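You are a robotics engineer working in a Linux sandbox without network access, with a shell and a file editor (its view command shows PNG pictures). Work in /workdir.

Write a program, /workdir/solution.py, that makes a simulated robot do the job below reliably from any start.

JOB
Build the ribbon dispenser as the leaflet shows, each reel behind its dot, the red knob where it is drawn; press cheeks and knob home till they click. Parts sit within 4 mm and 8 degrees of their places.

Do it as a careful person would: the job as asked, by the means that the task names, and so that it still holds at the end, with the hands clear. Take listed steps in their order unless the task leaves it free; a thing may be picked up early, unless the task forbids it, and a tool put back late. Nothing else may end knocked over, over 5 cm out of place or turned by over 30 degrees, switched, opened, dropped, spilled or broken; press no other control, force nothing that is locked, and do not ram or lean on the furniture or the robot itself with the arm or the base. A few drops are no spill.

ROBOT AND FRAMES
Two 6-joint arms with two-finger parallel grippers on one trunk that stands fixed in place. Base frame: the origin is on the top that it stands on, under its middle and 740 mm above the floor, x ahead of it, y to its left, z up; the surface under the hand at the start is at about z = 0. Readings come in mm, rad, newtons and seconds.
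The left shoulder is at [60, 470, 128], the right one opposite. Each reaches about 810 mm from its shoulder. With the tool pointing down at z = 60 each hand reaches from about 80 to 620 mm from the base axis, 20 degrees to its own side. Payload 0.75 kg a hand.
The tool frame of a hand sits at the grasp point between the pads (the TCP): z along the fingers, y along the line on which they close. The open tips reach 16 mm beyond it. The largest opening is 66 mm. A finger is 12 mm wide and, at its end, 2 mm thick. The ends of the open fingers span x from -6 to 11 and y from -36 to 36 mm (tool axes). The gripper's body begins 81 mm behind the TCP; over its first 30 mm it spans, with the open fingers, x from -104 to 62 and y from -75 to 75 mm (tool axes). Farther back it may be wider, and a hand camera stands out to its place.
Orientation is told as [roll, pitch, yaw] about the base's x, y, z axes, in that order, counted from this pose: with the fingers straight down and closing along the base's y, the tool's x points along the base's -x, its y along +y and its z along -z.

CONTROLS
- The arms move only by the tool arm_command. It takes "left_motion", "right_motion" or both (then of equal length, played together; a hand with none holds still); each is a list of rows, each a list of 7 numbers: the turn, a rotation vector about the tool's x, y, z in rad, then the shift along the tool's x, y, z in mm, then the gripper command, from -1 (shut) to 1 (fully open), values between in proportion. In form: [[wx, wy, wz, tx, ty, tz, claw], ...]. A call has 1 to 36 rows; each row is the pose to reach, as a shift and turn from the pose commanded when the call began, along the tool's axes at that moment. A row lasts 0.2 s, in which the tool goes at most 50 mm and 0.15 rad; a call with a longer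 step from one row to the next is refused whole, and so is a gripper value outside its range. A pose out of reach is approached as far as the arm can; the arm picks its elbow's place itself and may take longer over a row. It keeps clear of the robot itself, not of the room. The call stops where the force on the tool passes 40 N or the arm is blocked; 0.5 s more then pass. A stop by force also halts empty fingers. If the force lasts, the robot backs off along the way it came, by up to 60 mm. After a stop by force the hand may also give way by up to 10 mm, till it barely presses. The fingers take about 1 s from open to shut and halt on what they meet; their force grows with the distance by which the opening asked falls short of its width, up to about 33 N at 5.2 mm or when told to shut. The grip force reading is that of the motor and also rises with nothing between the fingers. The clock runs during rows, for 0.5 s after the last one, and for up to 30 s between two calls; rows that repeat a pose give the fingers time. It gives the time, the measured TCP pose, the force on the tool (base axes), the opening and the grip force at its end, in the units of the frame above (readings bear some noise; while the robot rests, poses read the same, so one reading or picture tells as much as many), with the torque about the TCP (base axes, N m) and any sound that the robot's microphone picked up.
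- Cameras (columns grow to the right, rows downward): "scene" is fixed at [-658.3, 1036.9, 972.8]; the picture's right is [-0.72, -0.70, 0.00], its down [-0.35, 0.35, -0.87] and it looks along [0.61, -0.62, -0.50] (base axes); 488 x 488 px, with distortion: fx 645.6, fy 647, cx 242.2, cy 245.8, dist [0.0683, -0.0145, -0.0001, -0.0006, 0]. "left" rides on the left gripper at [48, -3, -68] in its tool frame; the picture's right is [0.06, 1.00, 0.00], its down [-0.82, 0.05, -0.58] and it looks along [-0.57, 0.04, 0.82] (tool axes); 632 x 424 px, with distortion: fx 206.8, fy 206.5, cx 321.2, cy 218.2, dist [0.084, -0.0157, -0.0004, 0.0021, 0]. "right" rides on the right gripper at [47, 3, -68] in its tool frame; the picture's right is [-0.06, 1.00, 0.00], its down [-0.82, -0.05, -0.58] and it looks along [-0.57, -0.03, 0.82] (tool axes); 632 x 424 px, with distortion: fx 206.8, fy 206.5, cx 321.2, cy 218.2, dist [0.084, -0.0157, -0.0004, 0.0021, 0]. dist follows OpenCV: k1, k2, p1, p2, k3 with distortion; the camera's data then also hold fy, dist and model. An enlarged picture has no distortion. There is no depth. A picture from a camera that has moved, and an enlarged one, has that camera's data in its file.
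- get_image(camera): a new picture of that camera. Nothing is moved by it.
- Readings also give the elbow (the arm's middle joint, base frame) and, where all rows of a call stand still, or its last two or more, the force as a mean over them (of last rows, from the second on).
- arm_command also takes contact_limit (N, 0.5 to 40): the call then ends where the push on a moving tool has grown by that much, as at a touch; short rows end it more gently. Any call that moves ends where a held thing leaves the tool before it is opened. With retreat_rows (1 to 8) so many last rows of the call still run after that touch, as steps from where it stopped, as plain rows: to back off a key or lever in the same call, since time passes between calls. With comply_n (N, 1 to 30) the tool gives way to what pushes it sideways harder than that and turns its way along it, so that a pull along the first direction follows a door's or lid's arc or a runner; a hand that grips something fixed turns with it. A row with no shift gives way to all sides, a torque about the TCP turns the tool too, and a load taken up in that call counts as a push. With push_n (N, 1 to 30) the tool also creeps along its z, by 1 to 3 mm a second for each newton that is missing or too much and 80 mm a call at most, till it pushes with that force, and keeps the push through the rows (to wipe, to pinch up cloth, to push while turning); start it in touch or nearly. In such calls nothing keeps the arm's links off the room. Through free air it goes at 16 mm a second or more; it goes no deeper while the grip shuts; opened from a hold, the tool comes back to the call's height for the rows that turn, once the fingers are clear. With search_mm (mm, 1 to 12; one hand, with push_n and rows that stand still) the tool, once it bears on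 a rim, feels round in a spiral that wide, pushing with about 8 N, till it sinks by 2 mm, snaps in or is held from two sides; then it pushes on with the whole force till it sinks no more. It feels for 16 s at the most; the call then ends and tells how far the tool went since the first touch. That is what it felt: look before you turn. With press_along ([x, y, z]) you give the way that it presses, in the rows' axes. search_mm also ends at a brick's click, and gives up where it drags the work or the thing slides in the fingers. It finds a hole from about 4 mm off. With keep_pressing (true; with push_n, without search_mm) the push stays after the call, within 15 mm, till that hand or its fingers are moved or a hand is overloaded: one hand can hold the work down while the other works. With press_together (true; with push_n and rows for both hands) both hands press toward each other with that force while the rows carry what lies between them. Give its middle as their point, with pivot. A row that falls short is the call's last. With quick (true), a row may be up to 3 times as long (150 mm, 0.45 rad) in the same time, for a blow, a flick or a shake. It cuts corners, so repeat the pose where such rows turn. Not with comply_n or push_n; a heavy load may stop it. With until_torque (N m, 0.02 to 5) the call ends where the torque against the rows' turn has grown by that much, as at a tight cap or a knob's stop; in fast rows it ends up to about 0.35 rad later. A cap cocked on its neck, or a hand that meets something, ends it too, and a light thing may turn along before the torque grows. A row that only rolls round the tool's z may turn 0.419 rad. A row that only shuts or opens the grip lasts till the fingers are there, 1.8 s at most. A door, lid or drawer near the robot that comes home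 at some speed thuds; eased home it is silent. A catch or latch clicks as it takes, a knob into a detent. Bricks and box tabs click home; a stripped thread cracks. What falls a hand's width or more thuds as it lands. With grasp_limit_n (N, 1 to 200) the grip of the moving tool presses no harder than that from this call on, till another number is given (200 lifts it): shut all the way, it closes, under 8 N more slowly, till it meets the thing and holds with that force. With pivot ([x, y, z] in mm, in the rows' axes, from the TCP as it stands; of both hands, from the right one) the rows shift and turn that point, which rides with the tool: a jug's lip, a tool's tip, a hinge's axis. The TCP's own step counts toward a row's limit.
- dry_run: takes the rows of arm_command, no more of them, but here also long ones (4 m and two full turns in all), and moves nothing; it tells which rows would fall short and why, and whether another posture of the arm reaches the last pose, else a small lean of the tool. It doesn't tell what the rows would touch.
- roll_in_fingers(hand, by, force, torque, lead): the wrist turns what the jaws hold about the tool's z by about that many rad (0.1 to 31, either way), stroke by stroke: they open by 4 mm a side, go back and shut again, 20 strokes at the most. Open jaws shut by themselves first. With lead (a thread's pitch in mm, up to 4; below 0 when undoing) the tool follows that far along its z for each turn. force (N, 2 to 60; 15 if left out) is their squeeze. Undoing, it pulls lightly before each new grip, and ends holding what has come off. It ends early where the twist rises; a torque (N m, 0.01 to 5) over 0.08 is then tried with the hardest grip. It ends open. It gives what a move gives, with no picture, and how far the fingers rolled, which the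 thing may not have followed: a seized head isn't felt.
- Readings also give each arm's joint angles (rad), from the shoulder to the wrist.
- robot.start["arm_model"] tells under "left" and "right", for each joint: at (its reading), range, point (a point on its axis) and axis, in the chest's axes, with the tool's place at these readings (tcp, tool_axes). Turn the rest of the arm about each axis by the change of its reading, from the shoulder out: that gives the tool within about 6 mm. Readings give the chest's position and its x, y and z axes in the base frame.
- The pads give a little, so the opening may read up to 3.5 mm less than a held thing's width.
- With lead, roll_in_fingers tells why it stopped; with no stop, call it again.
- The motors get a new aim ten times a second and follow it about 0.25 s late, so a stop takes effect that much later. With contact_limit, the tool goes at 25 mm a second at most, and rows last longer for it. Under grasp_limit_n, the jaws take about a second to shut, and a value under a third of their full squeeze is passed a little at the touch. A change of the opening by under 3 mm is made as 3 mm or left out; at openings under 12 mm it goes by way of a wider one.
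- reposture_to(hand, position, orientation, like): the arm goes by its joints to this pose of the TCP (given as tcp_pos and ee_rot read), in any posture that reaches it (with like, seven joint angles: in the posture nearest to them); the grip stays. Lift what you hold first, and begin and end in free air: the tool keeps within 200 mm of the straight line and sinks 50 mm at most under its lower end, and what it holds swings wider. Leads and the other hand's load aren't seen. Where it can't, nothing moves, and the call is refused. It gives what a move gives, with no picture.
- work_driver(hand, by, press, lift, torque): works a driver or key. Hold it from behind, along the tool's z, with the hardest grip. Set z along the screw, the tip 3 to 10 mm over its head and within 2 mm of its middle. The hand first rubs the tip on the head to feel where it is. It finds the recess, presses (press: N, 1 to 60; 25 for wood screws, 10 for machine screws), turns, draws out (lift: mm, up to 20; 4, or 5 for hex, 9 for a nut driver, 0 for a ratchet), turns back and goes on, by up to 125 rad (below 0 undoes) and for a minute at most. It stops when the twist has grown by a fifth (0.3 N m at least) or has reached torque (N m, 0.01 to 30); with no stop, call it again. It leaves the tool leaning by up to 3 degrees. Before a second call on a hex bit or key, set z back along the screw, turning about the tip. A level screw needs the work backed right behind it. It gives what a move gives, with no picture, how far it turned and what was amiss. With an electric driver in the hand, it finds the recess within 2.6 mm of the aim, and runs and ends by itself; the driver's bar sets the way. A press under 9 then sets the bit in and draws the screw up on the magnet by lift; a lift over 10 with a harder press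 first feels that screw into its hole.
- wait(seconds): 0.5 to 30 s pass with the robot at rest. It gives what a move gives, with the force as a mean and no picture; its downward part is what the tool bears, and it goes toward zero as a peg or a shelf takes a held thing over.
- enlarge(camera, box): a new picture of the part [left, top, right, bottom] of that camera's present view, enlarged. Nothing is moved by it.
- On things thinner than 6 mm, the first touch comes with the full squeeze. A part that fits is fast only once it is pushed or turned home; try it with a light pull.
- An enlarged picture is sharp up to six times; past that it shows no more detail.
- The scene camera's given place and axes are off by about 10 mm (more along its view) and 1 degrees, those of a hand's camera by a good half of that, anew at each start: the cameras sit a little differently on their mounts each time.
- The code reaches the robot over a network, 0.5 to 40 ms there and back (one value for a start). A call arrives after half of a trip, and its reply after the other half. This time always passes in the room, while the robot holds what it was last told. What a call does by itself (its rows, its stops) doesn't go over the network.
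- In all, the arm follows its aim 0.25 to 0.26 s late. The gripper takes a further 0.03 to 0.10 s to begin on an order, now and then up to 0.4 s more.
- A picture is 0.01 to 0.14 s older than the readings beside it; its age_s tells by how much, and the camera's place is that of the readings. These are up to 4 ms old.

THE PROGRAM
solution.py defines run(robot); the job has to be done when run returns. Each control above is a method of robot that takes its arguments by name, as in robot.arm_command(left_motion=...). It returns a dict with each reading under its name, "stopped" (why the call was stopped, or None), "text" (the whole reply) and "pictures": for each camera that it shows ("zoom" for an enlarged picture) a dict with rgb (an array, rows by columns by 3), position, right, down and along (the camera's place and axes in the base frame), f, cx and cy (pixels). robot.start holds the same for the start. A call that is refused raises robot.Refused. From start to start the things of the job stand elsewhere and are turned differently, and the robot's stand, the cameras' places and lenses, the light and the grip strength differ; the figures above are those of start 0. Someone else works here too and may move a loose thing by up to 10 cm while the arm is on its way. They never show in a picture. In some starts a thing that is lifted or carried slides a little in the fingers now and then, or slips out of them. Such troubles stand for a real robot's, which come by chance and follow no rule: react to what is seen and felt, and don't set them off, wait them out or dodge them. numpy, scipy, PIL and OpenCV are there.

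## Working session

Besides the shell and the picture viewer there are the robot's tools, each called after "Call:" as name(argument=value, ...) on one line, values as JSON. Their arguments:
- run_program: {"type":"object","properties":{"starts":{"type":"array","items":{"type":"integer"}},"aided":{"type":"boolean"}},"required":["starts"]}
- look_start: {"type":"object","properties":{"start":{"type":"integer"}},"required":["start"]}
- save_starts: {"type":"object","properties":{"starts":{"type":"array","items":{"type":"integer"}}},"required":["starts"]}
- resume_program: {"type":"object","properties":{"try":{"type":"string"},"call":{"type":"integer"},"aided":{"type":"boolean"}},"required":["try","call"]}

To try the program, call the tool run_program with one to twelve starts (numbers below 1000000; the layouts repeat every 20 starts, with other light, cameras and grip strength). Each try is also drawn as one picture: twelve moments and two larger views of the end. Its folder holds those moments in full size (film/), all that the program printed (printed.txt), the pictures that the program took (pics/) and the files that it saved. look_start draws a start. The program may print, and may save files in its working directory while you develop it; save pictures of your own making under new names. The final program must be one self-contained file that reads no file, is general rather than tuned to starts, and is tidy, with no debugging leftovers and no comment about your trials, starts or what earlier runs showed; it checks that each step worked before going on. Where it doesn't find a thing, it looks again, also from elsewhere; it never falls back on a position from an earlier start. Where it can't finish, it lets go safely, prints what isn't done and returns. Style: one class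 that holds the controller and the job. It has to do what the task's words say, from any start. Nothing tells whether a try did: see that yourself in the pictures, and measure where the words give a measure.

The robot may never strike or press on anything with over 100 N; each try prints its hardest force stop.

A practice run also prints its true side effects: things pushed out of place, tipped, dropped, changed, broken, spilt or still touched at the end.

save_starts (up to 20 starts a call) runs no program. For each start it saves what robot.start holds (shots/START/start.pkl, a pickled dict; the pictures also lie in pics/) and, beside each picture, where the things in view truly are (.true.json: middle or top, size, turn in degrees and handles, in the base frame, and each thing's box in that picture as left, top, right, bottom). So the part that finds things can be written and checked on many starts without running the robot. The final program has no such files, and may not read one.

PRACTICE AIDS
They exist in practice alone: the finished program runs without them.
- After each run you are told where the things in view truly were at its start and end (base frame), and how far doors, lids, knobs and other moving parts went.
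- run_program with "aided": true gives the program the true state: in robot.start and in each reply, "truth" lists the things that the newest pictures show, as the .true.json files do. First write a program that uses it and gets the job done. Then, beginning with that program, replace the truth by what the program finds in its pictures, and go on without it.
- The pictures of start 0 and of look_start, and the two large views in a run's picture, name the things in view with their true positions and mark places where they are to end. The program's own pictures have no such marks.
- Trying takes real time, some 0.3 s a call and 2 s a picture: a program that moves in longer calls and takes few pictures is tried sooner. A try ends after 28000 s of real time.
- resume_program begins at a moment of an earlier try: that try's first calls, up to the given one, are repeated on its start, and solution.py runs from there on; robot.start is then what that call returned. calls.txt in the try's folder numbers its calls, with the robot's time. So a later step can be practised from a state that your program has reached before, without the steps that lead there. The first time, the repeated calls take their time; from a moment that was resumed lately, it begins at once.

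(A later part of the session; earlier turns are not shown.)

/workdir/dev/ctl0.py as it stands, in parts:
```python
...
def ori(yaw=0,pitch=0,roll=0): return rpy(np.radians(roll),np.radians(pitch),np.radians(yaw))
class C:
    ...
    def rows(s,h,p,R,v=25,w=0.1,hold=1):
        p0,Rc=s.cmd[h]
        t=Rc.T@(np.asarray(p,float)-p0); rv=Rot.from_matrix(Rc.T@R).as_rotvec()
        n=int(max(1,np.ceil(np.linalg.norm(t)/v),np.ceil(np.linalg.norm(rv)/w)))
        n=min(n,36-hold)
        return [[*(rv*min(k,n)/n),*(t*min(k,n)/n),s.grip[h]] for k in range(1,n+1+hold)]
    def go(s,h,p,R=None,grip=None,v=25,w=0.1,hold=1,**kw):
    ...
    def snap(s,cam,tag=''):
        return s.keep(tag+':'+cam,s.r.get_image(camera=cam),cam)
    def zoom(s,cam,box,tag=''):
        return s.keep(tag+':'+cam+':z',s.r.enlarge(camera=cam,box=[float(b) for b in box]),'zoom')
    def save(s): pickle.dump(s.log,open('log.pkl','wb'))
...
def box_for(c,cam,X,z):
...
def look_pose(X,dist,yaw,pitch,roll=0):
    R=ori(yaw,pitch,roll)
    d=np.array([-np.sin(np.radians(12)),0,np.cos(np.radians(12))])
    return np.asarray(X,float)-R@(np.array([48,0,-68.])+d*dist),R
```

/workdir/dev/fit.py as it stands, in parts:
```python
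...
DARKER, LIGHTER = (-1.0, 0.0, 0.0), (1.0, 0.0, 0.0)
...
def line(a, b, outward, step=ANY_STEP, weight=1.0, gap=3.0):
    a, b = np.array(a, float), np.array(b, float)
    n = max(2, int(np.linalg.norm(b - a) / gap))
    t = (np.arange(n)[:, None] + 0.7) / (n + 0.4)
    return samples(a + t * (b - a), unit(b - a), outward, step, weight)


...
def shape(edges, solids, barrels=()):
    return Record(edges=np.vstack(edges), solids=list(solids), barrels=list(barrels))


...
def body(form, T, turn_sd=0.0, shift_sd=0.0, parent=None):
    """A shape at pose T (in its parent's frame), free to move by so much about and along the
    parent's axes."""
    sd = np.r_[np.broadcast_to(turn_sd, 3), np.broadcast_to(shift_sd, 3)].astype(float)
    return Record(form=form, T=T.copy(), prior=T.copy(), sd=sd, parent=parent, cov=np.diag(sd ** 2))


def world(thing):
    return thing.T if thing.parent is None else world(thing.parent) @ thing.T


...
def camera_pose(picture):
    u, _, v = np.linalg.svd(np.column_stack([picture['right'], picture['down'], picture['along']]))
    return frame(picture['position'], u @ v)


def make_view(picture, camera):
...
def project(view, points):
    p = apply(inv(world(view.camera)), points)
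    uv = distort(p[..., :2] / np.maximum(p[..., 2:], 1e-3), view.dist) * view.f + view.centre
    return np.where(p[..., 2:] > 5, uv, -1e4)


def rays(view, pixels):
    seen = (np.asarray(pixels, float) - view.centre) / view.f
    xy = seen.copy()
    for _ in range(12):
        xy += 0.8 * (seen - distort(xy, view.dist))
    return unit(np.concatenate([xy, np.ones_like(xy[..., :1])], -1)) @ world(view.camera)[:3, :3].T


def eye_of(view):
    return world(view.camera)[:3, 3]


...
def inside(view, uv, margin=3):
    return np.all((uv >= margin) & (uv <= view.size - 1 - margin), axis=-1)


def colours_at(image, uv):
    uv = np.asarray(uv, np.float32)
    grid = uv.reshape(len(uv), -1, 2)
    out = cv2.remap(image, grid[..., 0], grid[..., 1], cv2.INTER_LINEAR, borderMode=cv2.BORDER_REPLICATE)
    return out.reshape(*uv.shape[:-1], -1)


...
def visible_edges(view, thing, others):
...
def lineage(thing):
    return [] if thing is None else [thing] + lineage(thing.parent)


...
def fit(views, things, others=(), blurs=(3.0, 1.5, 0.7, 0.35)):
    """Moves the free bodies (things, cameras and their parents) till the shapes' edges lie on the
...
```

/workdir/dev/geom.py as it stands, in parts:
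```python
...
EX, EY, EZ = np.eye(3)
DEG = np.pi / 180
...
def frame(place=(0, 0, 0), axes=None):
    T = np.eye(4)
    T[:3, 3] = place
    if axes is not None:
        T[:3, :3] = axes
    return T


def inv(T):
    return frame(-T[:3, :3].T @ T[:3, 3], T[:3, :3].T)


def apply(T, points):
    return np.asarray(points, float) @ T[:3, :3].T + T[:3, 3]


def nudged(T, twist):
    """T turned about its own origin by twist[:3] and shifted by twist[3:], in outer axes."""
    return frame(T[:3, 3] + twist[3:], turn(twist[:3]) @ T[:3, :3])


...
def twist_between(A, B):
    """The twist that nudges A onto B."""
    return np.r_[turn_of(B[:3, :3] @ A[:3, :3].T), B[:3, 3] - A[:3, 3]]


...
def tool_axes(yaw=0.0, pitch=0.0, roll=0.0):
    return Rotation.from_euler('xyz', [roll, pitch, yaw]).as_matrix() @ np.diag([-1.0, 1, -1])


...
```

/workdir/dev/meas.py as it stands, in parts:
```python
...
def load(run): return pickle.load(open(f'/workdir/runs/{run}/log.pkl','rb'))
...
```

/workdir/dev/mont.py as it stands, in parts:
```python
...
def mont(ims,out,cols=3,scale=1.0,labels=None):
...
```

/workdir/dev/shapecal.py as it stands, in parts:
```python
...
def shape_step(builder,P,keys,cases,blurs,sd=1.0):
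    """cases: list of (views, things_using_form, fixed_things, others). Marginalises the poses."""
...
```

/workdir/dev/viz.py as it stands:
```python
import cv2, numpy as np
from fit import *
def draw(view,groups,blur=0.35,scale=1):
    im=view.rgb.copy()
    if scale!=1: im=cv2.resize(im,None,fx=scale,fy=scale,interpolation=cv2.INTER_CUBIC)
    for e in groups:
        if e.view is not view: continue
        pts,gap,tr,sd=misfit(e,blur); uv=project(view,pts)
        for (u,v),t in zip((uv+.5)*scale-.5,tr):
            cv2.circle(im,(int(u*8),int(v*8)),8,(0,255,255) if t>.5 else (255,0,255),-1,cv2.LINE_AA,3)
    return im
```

```bash
cd /workdir; cat > dev/t5.py <<'EOF'
import sys; sys.path.insert(0,'/workdir/dev')
from fit import *; import pickle, json
for s in range(20):
    d=pickle.load(open(f'shots/{s}/start.pkl','rb')); o=[]
    for h in('left','right','scene'):
        p=d['pictures'][h]; v=make_view(p,body(None,camera_pose(p)))
        T=[t for t in json.load(open(f'shots/{s}/pics/000_{h}.true.json'))['things'] if t['name'] in('satin reel','rod knob','end cheek')]
        e=[np.array([(t['box'][0]+t['box'][2])/2,(t['box'][1]+t['box'][3])/2])-project(v,np.array(t['centre'])) for t in T]
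        o.append(f"{h} {np.round(np.median(e,0)/p['f']/DEG,1) if e else None} n{len(e)} f{p['f']:.0f} {p['rgb'].shape[1::-1]}")
        if h!='scene':
            Tt=frame(d[h+'_tcp_pos'],tool_axes(*d[h+'_ee_rot'][::-1])); M=inv(Tt)@camera_pose(p); o.append(str(np.round(M[:3,3]).astype(int)))
    print(s,*o,np.round(d['left_tcp_pos']).astype(int),np.round(d['right_tcp_pos']).astype(int))
EOF
python3 dev/t5.py
```

```text
Traceback (most recent call last):
  File "/workdir/dev/t5.py", line 8, in <module>
    e=[np.array([(t['box'][0]+t['box'][2])/2,(t['box'][1]+t['box'][3])/2])-project(v,np.array(t['centre'])) for t in T]
                  ~^^^^^^^
KeyError: 'box'
```

```bash
cd /workdir; sed -i "s/if t\['name'\] in(/if 'box' in t and t['name'] in(/" dev/t5.py; python3 dev/t5.py
```

```text
0 left [-2.7 -2.1] n7 f207 (632, 424) [ 49  -3 -68] right [ 5.8 -2.1] n4 f207 (632, 424) [ 47   3 -69] scene [-0.8  0.2] n7 f646 (488, 488) [308 175 272] [277 -74 258]
1 left [-4.5 -2.1] n6 f207 (632, 424) [ 48  -3 -69] right [ 1.9 -1.3] n6 f207 (632, 424) [ 47   2 -69] scene [ 1.6 -0.3] n7 f477 (488, 488) [337 102 215] [ 320 -146  216]
2 left [3.2 1.2] n7 f207 (632, 424) [ 47  -4 -69] right [-0.6 -1.2] n5 f207 (632, 424) [ 46   3 -70] scene [0.5 0.1] n6 f646 (488, 488) [332 120 236] [ 312 -165  272]
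3 left [-1.7 -0.6] n7 f207 (632, 424) [ 47  -3 -69] right [ 0.3 -0.2] n6 f207 (632, 424) [ 47   3 -69] scene [-0.6 -0.2] n7 f617 (488, 488) [324 139 216] [ 324 -138  216]
4 left [-0.1 -2.3] n5 f207 (632, 424) [ 46  -3 -69] right [0.2 0.3] n6 f207 (632, 424) [ 47   3 -69] scene [ 0.6 -0.1] n7 f593 (488, 488) [302 183 240] [ 330 -121  216]
5 left [-0.9 -1.5] n6 f207 (632, 424) [ 46  -3 -69] right [ 2.2 -0. ] n6 f207 (632, 424) [ 47   3 -69] scene [-0.6  0.1] n6 f646 (488, 488) [325 138 216] [ 321 -145  216]
6 left [-3.8 -1.4] n4 f207 (632, 424) [ 47  -4 -69] right [ 2.4 -0.1] n6 f207 (632, 424) [ 47   3 -69] scene [-0.5 -0.9] n7 f520 (488, 488) [342  86 215] [ 377 -300  217]
7 left [ 1.1 -2.3] n4 f207 (632, 424) [ 46  -3 -69] right [ 2.9 -2. ] n7 f207 (632, 424) [ 47   3 -69] scene [ 1.3 -0. ] n7 f646 (488, 488) [287  21 214] [ 287 -207  316]
8 left [ 2.8 -0. ] n7 f207 (632, 424) [ 47  -2 -69] right [-0.3  0.2] n5 f207 (632, 424) [ 47   3 -70] scene [-0.   0.1] n6 f646 (488, 488) [344  77 214] [ 306 -176  286]
9 left [-1.4 -1.8] n6 f207 (632, 424) [ 46  -3 -69] right [-0.6 -2.3] n7 f207 (632, 424) [ 47   3 -69] scene [ 1.  -0.2] n6 f646 (488, 488) [342  87 215] [ 355 -218  216]
10 left [0.8 1.2] n3 f207 (632, 424) [ 46  -2 -69] right [1.8 2.2] n4 f207 (632, 424) [ 47   3 -69] scene [ 0.9 -0.1] n6 f646 (488, 488) [282  61 266] [ 278 -218  301]
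11 left [-2.   0.2] n4 f207 (632, 424) [ 48  -3 -69] right [-0.7  1.8] n7 f207 (632, 424) [ 47   2 -69] scene [ 0.3 -0.9] n7 f530 (488, 488) [349 229 216] [ 335 -107  252]
12 left [-5.2 -0.5] n7 f207 (632, 424) [ 47  -2 -69] right [ 0.8 -0.6] n6 f207 (632, 424) [ 47   3 -70] scene [ 0.1 -0.2] n7 f531 (488, 488) [325 140 273] [340 -88 215]
13 left [-1.2  1.8] n7 f207 (632, 424) [ 48  -3 -69] right [3.6 1.8] n6 f207 (632, 424) [ 47   3 -69] scene [-0.3 -0.1] n7 f521 (488, 488) [316 158 249] [274 -90 274]
14 left [-3.4 -2.2] n6 f207 (632, 424) [ 46  -3 -69] right [-4.   0.8] n7 f207 (632, 424) [ 47   3 -70] scene [1.  1.3] n6 f646 (488, 488) [283  57 269] [ 353 -223  217]
15 left [ 3.8 -3.6] n6 f207 (632, 424) [ 48  -3 -69] right [ 2.6 -0.5] n7 f207 (632, 424) [ 47   3 -70] scene [0.9 1.1] n7 f646 (488, 488) [348 233 244] [343 -75 214]
16 left [ 5.8 -0.5] n7 f207 (632, 424) [ 47  -2 -69] right [-14.3  -2.6] n1 f207 (632, 424) [ 47   3 -70] scene [0.6 0.3] n7 f646 (488, 488) [322 146 257] [ 332 -710  207]
17 left [4.1 5.6] n6 f207 (632, 424) [ 46  -2 -69] right [-1.8  2.3] n4 f207 (632, 424) [ 47   3 -70] scene [ 0.6 -0.2] n6 f646 (488, 488) [351  33 214] [ 297 -191  256]
18 left [-0.4  4.8] n6 f207 (632, 424) [ 48  -3 -69] right [ 1.8 -2.2] n5 f207 (632, 424) [ 47   2 -69] scene [ 0.4 -0.3] n6 f646 (488, 488) [319 151 266] [ 337 -102  215]
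19 left [-7.3 -1.1] n1 f207 (632, 424) [ 46  -3 -69] right [ 5.9 -1.7] n6 f207 (632, 424) [ 47   3 -70] scene [-0.8  0.1] n7 f646 (488, 488) [396 469 291] [ 373 -428  298]
```

```bash
cd /workdir; cat > dev/t6.py <<'EOF'
import sys; sys.path.insert(0,'/workdir/dev')
from fit import *; import pickle, json
from viz import *; from mont import mont
L=pickle.load(open('runs/005_start3/log.pkl','rb'))
# hand-picked: tip near corner, tip far corner, point on far inner edge, point on outer edge (left finger, right finger)
pk={3:[[(113,124),(121,182),(20,410),(0,153)],[(535,149),(519,203),(596,410),(631,180)]],
    7:[[(263,132),(263,190),(218,410),(0,228)],[(390,140),(383,196),(420,410),(631,250)]]}
r=L[3]['read'];
def V(i):
    r=L[i]['read'];Tt=frame(r['left_tcp_pos'],tool_axes(*r['left_ee_rot'][::-1]))
    return make_view(L[i]['pic'],body(None,inv(Tt)@camera_pose(L[i]['pic']))),r['left_width']
for i in pk:
    v,w=V(i); print(w,eye_of(v))
    for k in range(2):
        a=rays(v,np.array(pk[i][0][k],float));b=rays(v,np.array(pk[i][1][k],float))
        s=w/(b[1]/b[2]-a[1]/a[2]); print(k,eye_of(v)+a/a[2]*s,eye_of(v)+b/b[2]*s)
    for k in (2,):
        for sd,sg in((0,-1),(1,1)):
            a=rays(v,np.array(pk[i][sd][k],float)); e=eye_of(v); print('edge',e+a*(sg*w/2-e[1])/a[1])
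EOF
python3 dev/t6.py
```

```text
65.9 [ 47.5929048   -3.31836491 -69.21382713]
0 [  8.95012379 -32.49692468  16.69768508] [ 8.77850297 33.40307532 16.69768508]
1 [ -1.11772738 -32.53353582  16.60142179] [-1.05344223 33.36646418 16.60142179]
edge [ -6.59787992 -32.95       -25.68565601]
edge [ -6.2513644   32.95       -22.56401592]
20.0 [ 47.34700989  -3.64965564 -69.15671094]
0 [ 8.36971088 -9.85596228 17.46626349] [ 8.24633175 10.14403772 17.46626349]
1 [-1.82586776 -9.7422573  17.14450275] [-1.73451186 10.2577427  17.14450275]
edge [  4.22478549 -10.         -33.70135167]
edge [ -1.21545368  10.         -28.14117982]
```

```bash
cd /workdir; cat >> dev/fit.py <<'EOF'


def edge_scores(view, edges, placed, soft):
    """How well each set of placed sample points (sets, samples, 3) lies on the picture's edges,
    blurred by soft pixels."""
    lab = cv2.GaussianBlur(view.lab, (0, 0), soft)
    gx, gy = (cv2.Sobel(lab, cv2.CV_32F, *d, scale=np.hypot(soft, 1.0) / 8) for d in ((1, 0), (0, 1)))
    uv = project(view, placed)
    gx, gy = colours_at(gx, uv), colours_at(gy, uv)
    across = gx * edges.normal[:, :1] + gy * edges.normal[:, 1:]
    along = gx * edges.along[:, :1] + gy * edges.along[:, 1:]
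    strength = np.maximum(np.linalg.norm(across, axis=2) - np.linalg.norm(along, axis=2), 0)
    strength *= (np.sum(across * edges.step, 2) >= 0) * inside(view, uv, 1)
    return strength / (strength + 4.0) @ edges.weight


def grid(*spans):
    """All twists on a grid; a span is (reach, step) or None, for the three turns and three shifts."""
    ticks = [np.arange(-round(s[0] / s[1]), round(s[0] / s[1]) + 1) * s[1] if s else [0.0] for s in spans]
    return np.stack(np.meshgrid(*ticks, indexing='ij'), -1).reshape(-1, 6)


def search(views, things, mover, twists, others=(), blur=1.5, keep=1):
    """Tries twists of one body (a thing, a camera or a parent) and returns its best poses."""
    axes = np.eye(3) if mover.parent is None else world(mover.parent)[:3, :3]
    turns = Rotation.from_rotvec(twists[:, :3] @ axes.T).as_matrix()
    shifts, origin = twists[:, 3:] @ axes.T, world(mover)[:3, 3]
    total = np.zeros(len(twists))
    for view in views:
        for thing in things:
            edges = visible_edges(view, thing, list(things) + list(others))
            carried = any(b is mover for b in lineage(thing))
            if not len(edges.uv) or carried == any(b is mover for b in lineage(view.camera)):
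                continue
            thin = max(1, len(edges.uv) // 150)
            for name in ('local', 'normal', 'along', 'step', 'weight'):
                setattr(edges, name, getattr(edges, name)[::thin])
            points = apply(world(thing), edges.local) - origin
            if carried:
                placed = np.einsum('tij,nj->tni', turns, points) + shifts[:, None]
            else:
                placed = np.einsum('tji,tnj->tni', turns, points - shifts[:, None])
            total += thin * edge_scores(view, edges, placed + origin, max(0.8, blur * np.median(edges.scale) / 2))
    size = np.linalg.norm(twists / np.maximum(np.abs(twists).max(0), 1e-9), axis=1)
    total *= 1 - 0.04 * size
    best = []
    for _ in range(keep):
        i = int(np.argmax(total))
        best.append(nudged(mover.T, twists[i]))
        apart = twists - twists[i]
        total[np.linalg.norm(apart[:, 3:], axis=1) + 60 * np.linalg.norm(apart[:, :3], axis=1) < 4 * blur] = -1
    return best
EOF
cat > dev/t7.py <<'EOF'
import sys; sys.path.insert(0,'/workdir/dev')
from shapecal import *; import pickle, json
from viz import *; from mont import mont
P=dict(xa=-3,xb=7,t0=2,xa2=-10,xb2=21,yi=1,t1=19,yi2=1)
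def fingers(xa,xb,t0,xa2,xb2,yi,t1,yi2,side=1):
    m=np.array([1,side,1.])
    a,b,c=np.array([xa,0,16])*m,np.array([xb,0,16])*m,np.array([xb,t0,16])*m
    a2,c2=np.array([xa2,yi,-30])*m,np.array([xb2,t1,-30])*m
    E=[line(a,b,EZ,LIGHTER,2,1.1),line(a,a+.8*(a2-a),-EX,LIGHTER,1,1.53),line(c,c+.6*(c2-c),EY*side+EX,LIGHTER,1,1.13)]
    return shape(E,[])
def both(**P):
    return fingers(**P)
cases=[];tags=[]
def add(p,r,h,tag):
    Tt=frame(r[h+'_tcp_pos'],tool_axes(*r[h+'_ee_rot'][::-1])); w=r[h+'_width']
    cam=body(None,inv(Tt)@camera_pose(p),.6*DEG,5); v=make_view(p,cam)
    F=[body(None,frame((0,w/2,0))),body(None,frame((0,-w/2,0),np.diag([1,-1,1.])))]
    for f in F: f.form=fingers(**P)
    F[1].T=F[1].prior=np.diag([1,-1,1,1.])@frame((0,w/2,0))
    cam.T=search([v],F,cam,grid(None,None,None,(12,1.5),(12,1.5),(12,2)),blur=1.5)[0]
    fit([v],F,blurs=(2,1,.5))
    cases.append(([v],F,[],[]));tags.append(tag)
for s in range(20):
    d=pickle.load(open(f'shots/{s}/start.pkl','rb'))
    for h in('left','right'): add(d['pictures'][h],d,h,f'{s}{h}')
L=pickle.load(open('runs/005_start3/log.pkl','rb'))
for i in (3,5,7,41,60): add(L[i]['pic'],L[i]['read'],L[i]['tag'].split(':')[1],f'z{i}')
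keys=['xa','xb','t0','xa2','xb2','yi','t1']
for it in range(10): P=shape_step(fingers,P,keys,cases,(1.5,.7) if it<5 else (.6,.3),2)
ims=[]
for c,t in zip(cases,tags):
    g=fit(c[0],c[1],blurs=(.3,)); cam=c[0][0].camera; tw=twist_between(cam.prior,cam.T)
    print(t,np.round(tw[:3]/DEG,1),np.round(tw[3:],1),round(c[1][0].match,2),round(c[1][1].match,2),end=' | ')
    ims.append(draw(c[0][0],g))
mont([ims[i] for i in (1,11,40,42)],'pics/m.png',2)
EOF
python3 dev/t7.py | tail -3
```

```text
match 0.997 {'xa': -1.23, 'xb': 8.67, 't0': 1.5, 'xa2': -17.41, 'xb2': 18.24, 'yi': 4.38, 't1': 21.11}
match 0.997 {'xa': -1.23, 'xb': 8.67, 't0': 1.51, 'xa2': -17.43, 'xb2': 18.23, 'yi': 4.39, 't1': 21.15}
0left [-0.6 -0.2  0.2] [-6.4  5.4 -5.1] 1.0 1.0 | 0right [ 0.1 -0.   0.1] [-0.5 -1.1  1. ] 1.0 1.0 | 1left [-0.1 -0.2  0.2] [ 0.4 -2.   0.8] 1.0 0.98 | 1right [-0.3  0.1  0.5] [-4.5 -2.3  1.8] 1.0 1.0 | 2left [-0.2 -0.1  0. ] [-0.   4.4 -1.1] 1.0 1.0 | 2right [ 0.2 -0.2 -0.2] [-1.1  2.6 -6.1] 1.0 1.0 | 3left [-0.3  0.2 -0.2] [-0.2 -1.1 -0.6] 1.0 1.0 | 3right [ 0.   0.1 -0. ] [-0.2  0.2 -3.1] 1.0 0.97 | 4left [ 0.2  0.1 -0.5] [ 0.9 -4.9  0.4] 1.0 1.0 | 4right [-0.2 -0.1  0.2] [4.3 3.5 2.6] 1.0 1.0 | 5left [-0.3 -0.2 -0.2] [ 1.9  4.6 -0.1] 0.98 1.0 | 5right [ 0.4  0.  -0.1] [3.6 2.2 1.6] 0.98 1.0 | 6left [-0.2  0.2 -0.3] [ 4.2  4.4 -4.9] 1.0 0.97 | 6right [ 0.3  0.  -0. ] [ 5.  -2.1 -6.7] 0.98 1.0 | 7left [-0.5 -0.   0.2] [-10.1   0.2  13. ] 1.0 1.0 | 7right [-0.  -0.2  0.1] [ 0.6  2.  -1.5] 0.95 1.0 | 8left [ 0.1 -0.5 -0. ] [-5.  -4.3 10.2] 1.0 1.0 | 8right [-0.  -0.1  0.1] [-7.1 -3.9  5.5] 0.98 0.98 | 9left [ 0.3 -0.2 -0.7] [-3.1  0.1  2.5] 1.0 1.0 | 9right [ 0.2  0.2 -0.2] [ 2.7 -3.  -3.2] 1.0 1.0 | 10left [-0.3 -0.2 -0.2] [-8.   4.2 13.6] 1.0 1.0 | 10right [ 0.1  0.1 -0. ] [ 1.2 -2.6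  3.1] 1.0 1.0 | 11left [ 0.  -0.1 -0.3] [ 0.1  4.2 -6.3] 1.0 1.0 | 11right [-0.1  0.2  0.2] [10.5  1.3 -1.7] 1.0 1.0 | 12left [0.  0.2 0.1] [ 1.  -1.  -1.5] 1.0 1.0 | 12right [-0.1  0.2  0.2] [ 4.  -0.6 -2.7] 1.0 0.95 | 13left [ 0.1  0.  -0.1] [1.  1.2 3.2] 1.0 1.0 | 13right [ 0.5 -0.1 -0. ] [ 0.2 -2.  -3.5] 0.95 0.95 | 14left [ 0.1  0.3 -0.3] [-4.6  3.2 -0.1] 1.0 1.0 | 14right [-0.1  0.   0.1] [ 5.1  3.3 -2.3] 1.0 1.0 | 15left [ 0.2 -0.1 -0.2] [-3.1 -1.9  7.7] 1.0 0.95 | 15right [0.3 0.2 0. ] [ 5.4  0.7 -1.2] 1.0 1.0 | 16left [-0.  -0.1 -0.5] [ 2.2 -1.5 -7.2] 1.0 1.0 | 16right [-0.5 -0.1  0.9] [-1.6 -0.2 -1.9] 1.0 1.0 | 17left [ 0.4 -0.1  0. ] [ 8.2 -0.7 -7.7] 1.0 0.95 | 17right [-0.1  0.1  0.2] [-2.8 -1.2  5.9] 1.0 0.97 | 18left [-0.6  0.2  0.3] [3.9 0.6 6. ] 1.0 1.0 | 18right [ 0.3 -0.1 -0.2] [-3.2 -0.9 -3.8] 1.0 1.0 | 19left [-0.4 -0.1 -0.2] [-5.4  4.7  4.7] 1.0 1.0 | 19right [ 0.2 -0.1  0.3] [ 2.4 -3.1  1.5] 1.0 1.0 | z3 [-0.4  0.1 -0.2] [-0.4 -1.2 -0.8] 1.0 1.0 | z5 [-0.3  0.2 -0.2] [-0.4 -1.  -1.3] 1.0 1.0 | z7 [-0.4  0.2 -0. ] [-0.1 -0.7 -1.4] 1.0 1.0 | z41 [ 0. -0. -0.] [ 0.2  0.  -3.5] 1.0 1.0 | z60 [-0.  0. -0.] [-0.5  0.2 -3.6] 1.0 1.0 | 
```

View /workdir/pics/m.png

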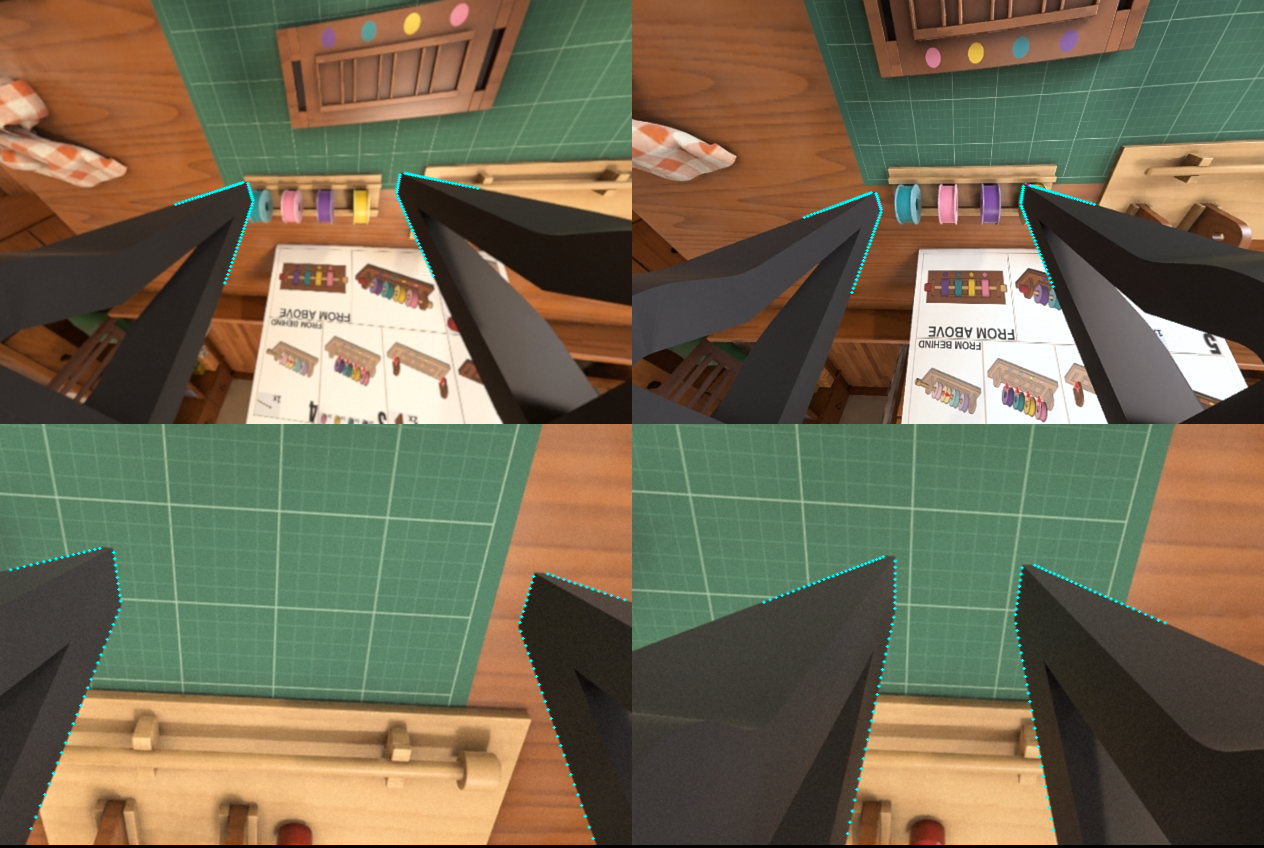

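```bash
cd /workdir; cat dev/ctl0.py > solution.py; cat >> solution.py <<'EOF'
def run(robot):
    c=C(robot); c.verbose=False
    T={t['name']:t for t in robot.start['truth']}
    B=np.array(T['dispenser base']['centre'])
    c.go('right',[250,-330,220],ori()); c.go('left',[250,330,220],ori())
    rng=np.random.default_rng(0); shown=0
    for h in ['left','right']:
        c.zoom(h,[191,110,451,284],'fing')
        c.go(h,c.cmd[h][0],grip=-0.3,hold=4); c.zoom(h,[191,110,451,284],'fing'); c.go(h,c.cmd[h][0],grip=1,hold=4)
        n=0
        while n<14:
            yaw=rng.uniform(-150,60) if h=='left' else rng.uniform(-60,150)
            p,R=look_pose(B+[rng.uniform(-50,50),rng.uniform(-80,80),0],rng.uniform(170,300),yaw,rng.uniform(-35,15),rng.uniform(-20,20))
            if p[2]<115: continue
            r=robot.dry_run(**{h+'_motion':[[float(x) for x in w] for w in c.rows(h,p,R,hold=0)]})
            if shown<3: print(r); shown+=1
            if 'short' in r['text'] : continue
            c.go(h,p,R); c.zoom(h,box_for(c,h,B,1.5),'fk'); n+=1
            if n%7==0:
                for ax in range(3):
                    for sg in (1,-1):
                        d=np.zeros(3); d[ax]=.1*sg
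                        c.go(h,p,Rot.from_rotvec(d).as_matrix()@R); c.go(h,p,R); c.zoom(h,box_for(c,h,B,1.5),'bl')
        c.go(h,[250,330 if h=='left' else -330,220],ori())
    rk=np.array(T['reel rack']['centre']); bd=np.array(T['parts board']['centre']); kn=np.array(T['rod knob']['centre'])
    for X,yaw,pi,d in [(rk+[0,-84,28],70,-25,180),(rk+[0,-84,28],40,-20,170),(rk+[0,-28,28],0,-10,170),(rk+[0,28,28],0,0,190)]:
        p,R=look_pose(X,d,yaw,pi); c.go('right',p,R); c.snap('right','reel'); c.zoom('right',box_for(c,'right',X,2.5),'reel')
    c.go('right',[250,-330,220],ori())
    for X,yaw,pi,d,tag in [(bd+[33,-20,25],-70,-30,190,'cheek'),(bd+[33,-20,25],-40,-20,180,'cheek'),(bd+[33,-20,25],0,-15,170,'cheek'),(kn,0,-25,170,'knob'),(kn,-50,-15,170,'knob'),(bd+[-46,100,13],-70,-20,190,'rod'),(bd+[-46,100,13],0,-10,170,'rod'),(bd+[-46,-100,13],0,-10,190,'rod')]:
        p,R=look_pose(X,d,yaw,pi); c.go('left',p,R); c.snap('left',tag); c.zoom('left',box_for(c,'left',X,2.5),tag)
    c.save()
EOF
```

```text
(no output)
```

Call:
run_program(starts=[0,15], aided=true)

```text
start 0: the program ran to its end; ended at 193 s after 230 calls; force stops 0; side effects: none; picture: runs/006_start0/film.png
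truly, at the start (base frame, mm): dispenser base middle [252.0, -36.0, 14.0], turned -88.0 degrees; satin reel middle [421.0, -168.0, 36.0], turned -180.0 degrees; satin reel middle [421.0, -56.0, 36.0], turned -180.0 degrees; satin reel middle [421.0, -224.0, 36.0], turned -180.0 degrees; satin reel middle [421.0, -112.0, 36.0], turned -180.0 degrees; dispenser rod middle [395.0, 183.0, 27.0], turned 0.0 degrees; end cheek middle [474.0, 162.0, 39.0], turned -90.0 degrees; end cheek middle [474.0, 87.0, 39.0], turned -90.0 degrees; rod knob middle [483.0, 317.0, 19.0], turned 104.0 degrees; reel rack middle [420.0, -140.0, 8.0], turned -90.0 degrees; parts board middle [441.0, 182.0, 14.0], turned -90.0 degrees; dispenser leaflet middle [635.0, -18.0, 133.0], turned -90.0 degrees
truly, at the end (base frame, mm): dispenser base middle [252.0, -36.0, 14.0], turned -88.0 degrees; satin reel middle [421.0, -168.0, 36.0], turned -180.0 degrees; satin reel middle [421.0, -56.0, 36.0], turned -180.0 degrees; satin reel middle [421.0, -224.0, 36.0], turned -180.0 degrees; satin reel middle [421.0, -112.0, 36.0], turned -180.0 degrees; dispenser rod middle [395.0, 183.0, 27.0], turned 0.0 degrees; end cheek middle [474.0, 162.0, 39.0], turned -90.0 degrees; end cheek middle [474.0, 87.0, 39.0], turned -90.0 degrees; rod knob middle [483.0, 317.0, 19.0], turned 104.0 degrees; parts board middle [441.0, 182.0, 14.0], turned -90.0 degrees; reel rack middle [420.0, -140.0, 8.0], turned -90.0 degrees; dispenser leaflet middle [635.0, -18.0, 133.0], turned -90.0 degrees; checked napkin middle [309.0, -583.0, 20.0], its own corners [[237.0, -534.0, 1.0], [278.0, -643.0, 1.0], [277.0, -619.0, 38.0], [365.0, -463.0, 3.0]], 22% lying open
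0.0, -140.0, 8.0], 'size': [230.0, 80.0, 16.0], 'yaw': -90.0, 'tilt': 0, 'foot_top_z': [0.0, 16.0]}, {'name': 'parts board', 'centre': [441.0, 182.0, 14.0], 'size': [290.0, 140.0, 27.0], 'yaw': -90.0, 'tilt': 0, 'foot_top_z': [0.0, 27.0]}, {'name': 'checked napkin', 'centre': [309.0, -583.0, 20.0], 'corners': [[237.0, -534.0, 1.0], [305.0, -667.0, 22.0], [402.0, -583.0, 2.0], [365.0, -463.0, 3.0]], 'top_z': 60.0, 'own_corners': [[237.0, -534.0, 1.0], [278.0, -643.0, 1.0], [277.0, -619.0, 38.0], [365.0, -463.0, 3.0]], 'lies_open': 0.22}, {'name': 'dispenser leaflet', 'centre': [635.0, -18.0, 133.0], 'size': [420.0, 193.0, 265.0], 'yaw': -90.0, 'tilt': 0, 'foot_top_z': [0.0, 265.0]}], 'pictures': {}}
right cmd [347.4 -74.7 190.9] err [11.5 17.5 -7.1] rot [ 5.34 -3.77 -1.69] F [-7.7, -6.7, -8.0] w 65.5 t 107.0
STOPPED stopped in row 3 (right hand): the arm was blocked; the commanded pose is now the measured one
   >> stops so far: 1
   >> stopped in row 3 (right hand): the arm was blocked; the commanded pose is now the measured one
right cmd [322.2  -6.5 184.6] err [ 37.5 -39.7  -3.6] rot [-18.61  -4.49 -33.54] F [0.1, 0.2, -0.7] w 65.5 t 108.1
   >> stops so far: 1
   >> stops so far: 1
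   >> right hand out of reach, approached as far as the arm can: row 1 (row 1: the arm is stretched; short by 1.0 mm and 0.07 rad)
   >> stops so far: 1
right cmd [322.2  -6.5 184.6] err [8.6 2.3 4.4] rot [ 5.54 -1.78 -2.45] F [-2.3, -3.5, -2.3] w 65.5 t 112.5
   >> stops so far: 1
   >> stops so far: 1
   >> stops so far: 1
   >> stops so far: 1
   >> stops so far: 1
   >> stops so far: 1
   >> stops so far: 1
   >> stops so far: 1
   >> stops so far: 1
   >> stops so far: 1
   >> stops so far: 1
   >> stops so far: 1
   >> stops so far: 1
right cmd [237.3   2.6 143. ] err [ -6.6 -13.7   5.6] rot [-1.61 -0.55  1.53] F [0.8, 0.4, 1.6] w 65.5 t 136.0
   >> stops so far: 1
   >> stops so far: 1
   >> stops so far: 1
   >> stops so far: 1
   >> stops so far: 1
   >> stops so far: 1
   >> stops so far: 1
   >> stops so far: 1
   >> stops so far: 1
   >> stops so far: 1
   >> stops so far: 1
   >> stops so far: 1
   >> stops so far: 1
   >> stops so far: 1
   >> stops so far: 1
   >> stops so far: 1
   >> stops so far: 1
   >> stops so far: 1
   >> stops so far: 1
   >> stops so far: 1
   >> stops so far: 1
   >> stops so far: 1
   >> stops so far: 1
   >> stops so far: 1
   >> stops so far: 1
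   >> stops so far: 1
   >> stops so far: 1
   >> stops so far: 1
   >> stops so far: 1

start 15: the program ran to its end; ended at 187 s after 230 calls; force stops 0; side effects: none; picture: runs/006_start15/film.png
truly, at the start (base frame, mm): dispenser base middle [229.0, -47.0, 14.0], turned 76.0 degrees; satin reel middle [421.0, -168.0, 36.0], turned -180.0 degrees; satin reel middle [421.0, -56.0, 36.0], turned -180.0 degrees; satin reel middle [421.0, -224.0, 36.0], turned -180.0 degrees; satin reel middle [421.0, -112.0, 36.0], turned -180.0 degrees; dispenser rod middle [384.0, 191.0, 27.0], turned 0.0 degrees; end cheek middle [463.0, 170.0, 39.0], turned -90.0 degrees; end cheek middle [463.0, 95.0, 39.0], turned -90.0 degrees; rod knob middle [465.0, 321.0, 19.0], turned 32.0 degrees; reel rack middle [420.0, -140.0, 8.0], turned -90.0 degrees; parts board middle [430.0, 190.0, 14.0], turned -90.0 degrees; dispenser leaflet middle [623.0, 4.0, 133.0], turned -87.0 degrees; teal t-shirt middle [330.0, 573.0, 36.0], its own corners (two of the hem, then the upper outer ends) [[335.0, 494.0, 5.0], [327.0, 566.0, 5.0], [429.0, 622.0, 5.0], [254.0, 518.0, 5.0]], the middle of its top edge [353.0, 657.0, 9.0], 20% lying open; washing tub middle [340.0, 570.0, 35.0], turned 0.0 degrees
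truly, at the end (base frame, mm): dispenser base middle [229.0, -47.0, 14.0], turned 76.0 degrees; satin reel middle [421.0, -168.0, 36.0], turned -180.0 degrees; satin reel middle [421.0, -56.0, 36.0], turned -180.0 degrees; satin reel middle [421.0, -224.0, 36.0], turned -180.0 degrees; satin reel middle [421.0, -112.0, 36.0], turned -180.0 degrees; dispenser rod middle [384.0, 191.0, 27.0], turned 0.0 degrees; end cheek middle [463.0, 170.0, 39.0], turned -90.0 degrees; end cheek middle [463.0, 95.0, 39.0], turned -90.0 degrees; rod knob middle [465.0, 321.0, 19.0], turned 32.0 degrees; parts board middle [430.0, 190.0, 14.0], turned -90.0 degrees; dispenser leaflet middle [623.0, 4.0, 133.0], turned -87.0 degrees; reel rack middle [420.0, -140.0, 8.0], turned -90.0 degrees; checked napkin middle [309.0, -583.0, 20.0], its own corners [[237.0, -534.0, 1.0], [278.0, -643.0, 1.0], [277.0, -619.0, 38.0], [365.0, -463.0, 3.0]], 22% lying open
 28.0], 'yaw': 76.0, 'tilt': 0, 'foot_top_z': [0.0, 28.0]}, {'name': 'satin reel', 'centre': [421.0, -168.0, 36.0], 'size': [56.0, 56.0, 22.0], 'yaw': -180.0, 'tilt': 90, 'foot_top_z': [7.0, 65.0]}, {'name': 'satin reel', 'centre': [421.0, -56.0, 36.0], 'size': [56.0, 56.0, 22.0], 'yaw': -180.0, 'tilt': 90, 'foot_top_z': [7.0, 65.0]}, {'name': 'satin reel', 'centre': [421.0, -224.0, 36.0], 'size': [56.0, 56.0, 22.0], 'yaw': -180.0, 'tilt': 90, 'foot_top_z': [7.0, 65.0]}, {'name': 'satin reel', 'centre': [421.0, -112.0, 36.0], 'size': [56.0, 56.0, 22.0], 'yaw': -180.0, 'tilt': 90, 'foot_top_z': [7.0, 65.0]}, {'name': 'dispenser rod', 'centre': [384.0, 191.0, 27.0], 'size': [22.0, 22.0, 248.0], 'yaw': 0.0, 'tilt': 90, 'foot_top_z': [14.0, 40.0]}, {'name': 'end cheek', 'centre': [463.0, 170.0, 39.0], 'size': [10.0, 50.0, 62.0], 'yaw':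 -90.0, 'tilt': 0, 'foot_top_z': [8.0, 70.0]}, {'name': 'end cheek', 'centre': [463.0, 95.0, 39.0], 'size': [10.0, 50.0, 62.0], 'yaw': -90.0, 'tilt': 0, 'foot_top_z': [8.0, 70.0]}, {'name': 'rod knob', 'centre': [465.0, 321.0, 19.0], 'size': [24.0, 24.0, 21.0], 'yaw': 32.0, 'tilt': 0, 'foot_top_z': [8.0, 29.0]}, {'name': 'reel rack', 'centre': [420.0, -140.0, 8.0], 'size': [230.0, 80.0, 16.0], 'yaw': -90.0, 'tilt': 0, 'foot_top_z': [0.0, 16.0]}, {'name': 'parts board', 'centre': [430.0, 190.0, 14.0], 'size': [290.0, 140.0, 27.0], 'yaw': -90.0, 'tilt': 0, 'foot_top_z': [0.0, 27.0]}, {'name': 'checked napkin', 'centre': [309.0, -583.0, 20.0], 'corners': [[237.0, -534.0, 1.0], [305.0, -667.0, 22.0], [402.0, -583.0, 2.0], [365.0, -463.0, 3.0]], 'top_z': 60.0, 'own_corners': [[237.0, -534.0, 1.0], [278.0, -643.0, 1.0], [277.0, -619.0, 38.0], [365.0, -463.0, 3.0]], 'lies_open': 0.22}, {'name': 'dispenser leaflet', 'centre': [623.0, 4.0, 133.0], 'size': [420.0, 193.0, 265.0], 'yaw': -87.0, 'tilt': 0, 'foot_top_z': [0.0, 265.0]}], 'pictures': {}}
   >> right hand out of reach, approached as far as the arm can: row 1 (row 1: the arm is stretched; short by 1.0 mm and 0.105 rad)
right cmd [279.4   2.5 227.1] err [ 1.4 -2.3  2.9] rot [ 5.79 -0.15  0.12] F [-0.3, -1.6, -0.1] w 65.6 t 113.5
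   >> right hand out of reach, approached as far as the arm can: row 1 (row 1: the arm is stretched; short by 1.0 mm and 0.07 rad)
right cmd [279.4   2.5 227.1] err [-3.5  1.1 -1.9] rot [ 0.02 -4.65  0.37] F [-1.3, -0.9, -0.3] w 65.6 t 115.2
right cmd [ 403.4 -238.   132.7] err [-11.6  -9.   -4.4] rot [ 0.6   0.71 -1.85] F [-1.4, -0.8, -0.7] w 65.6 t 160.7
```

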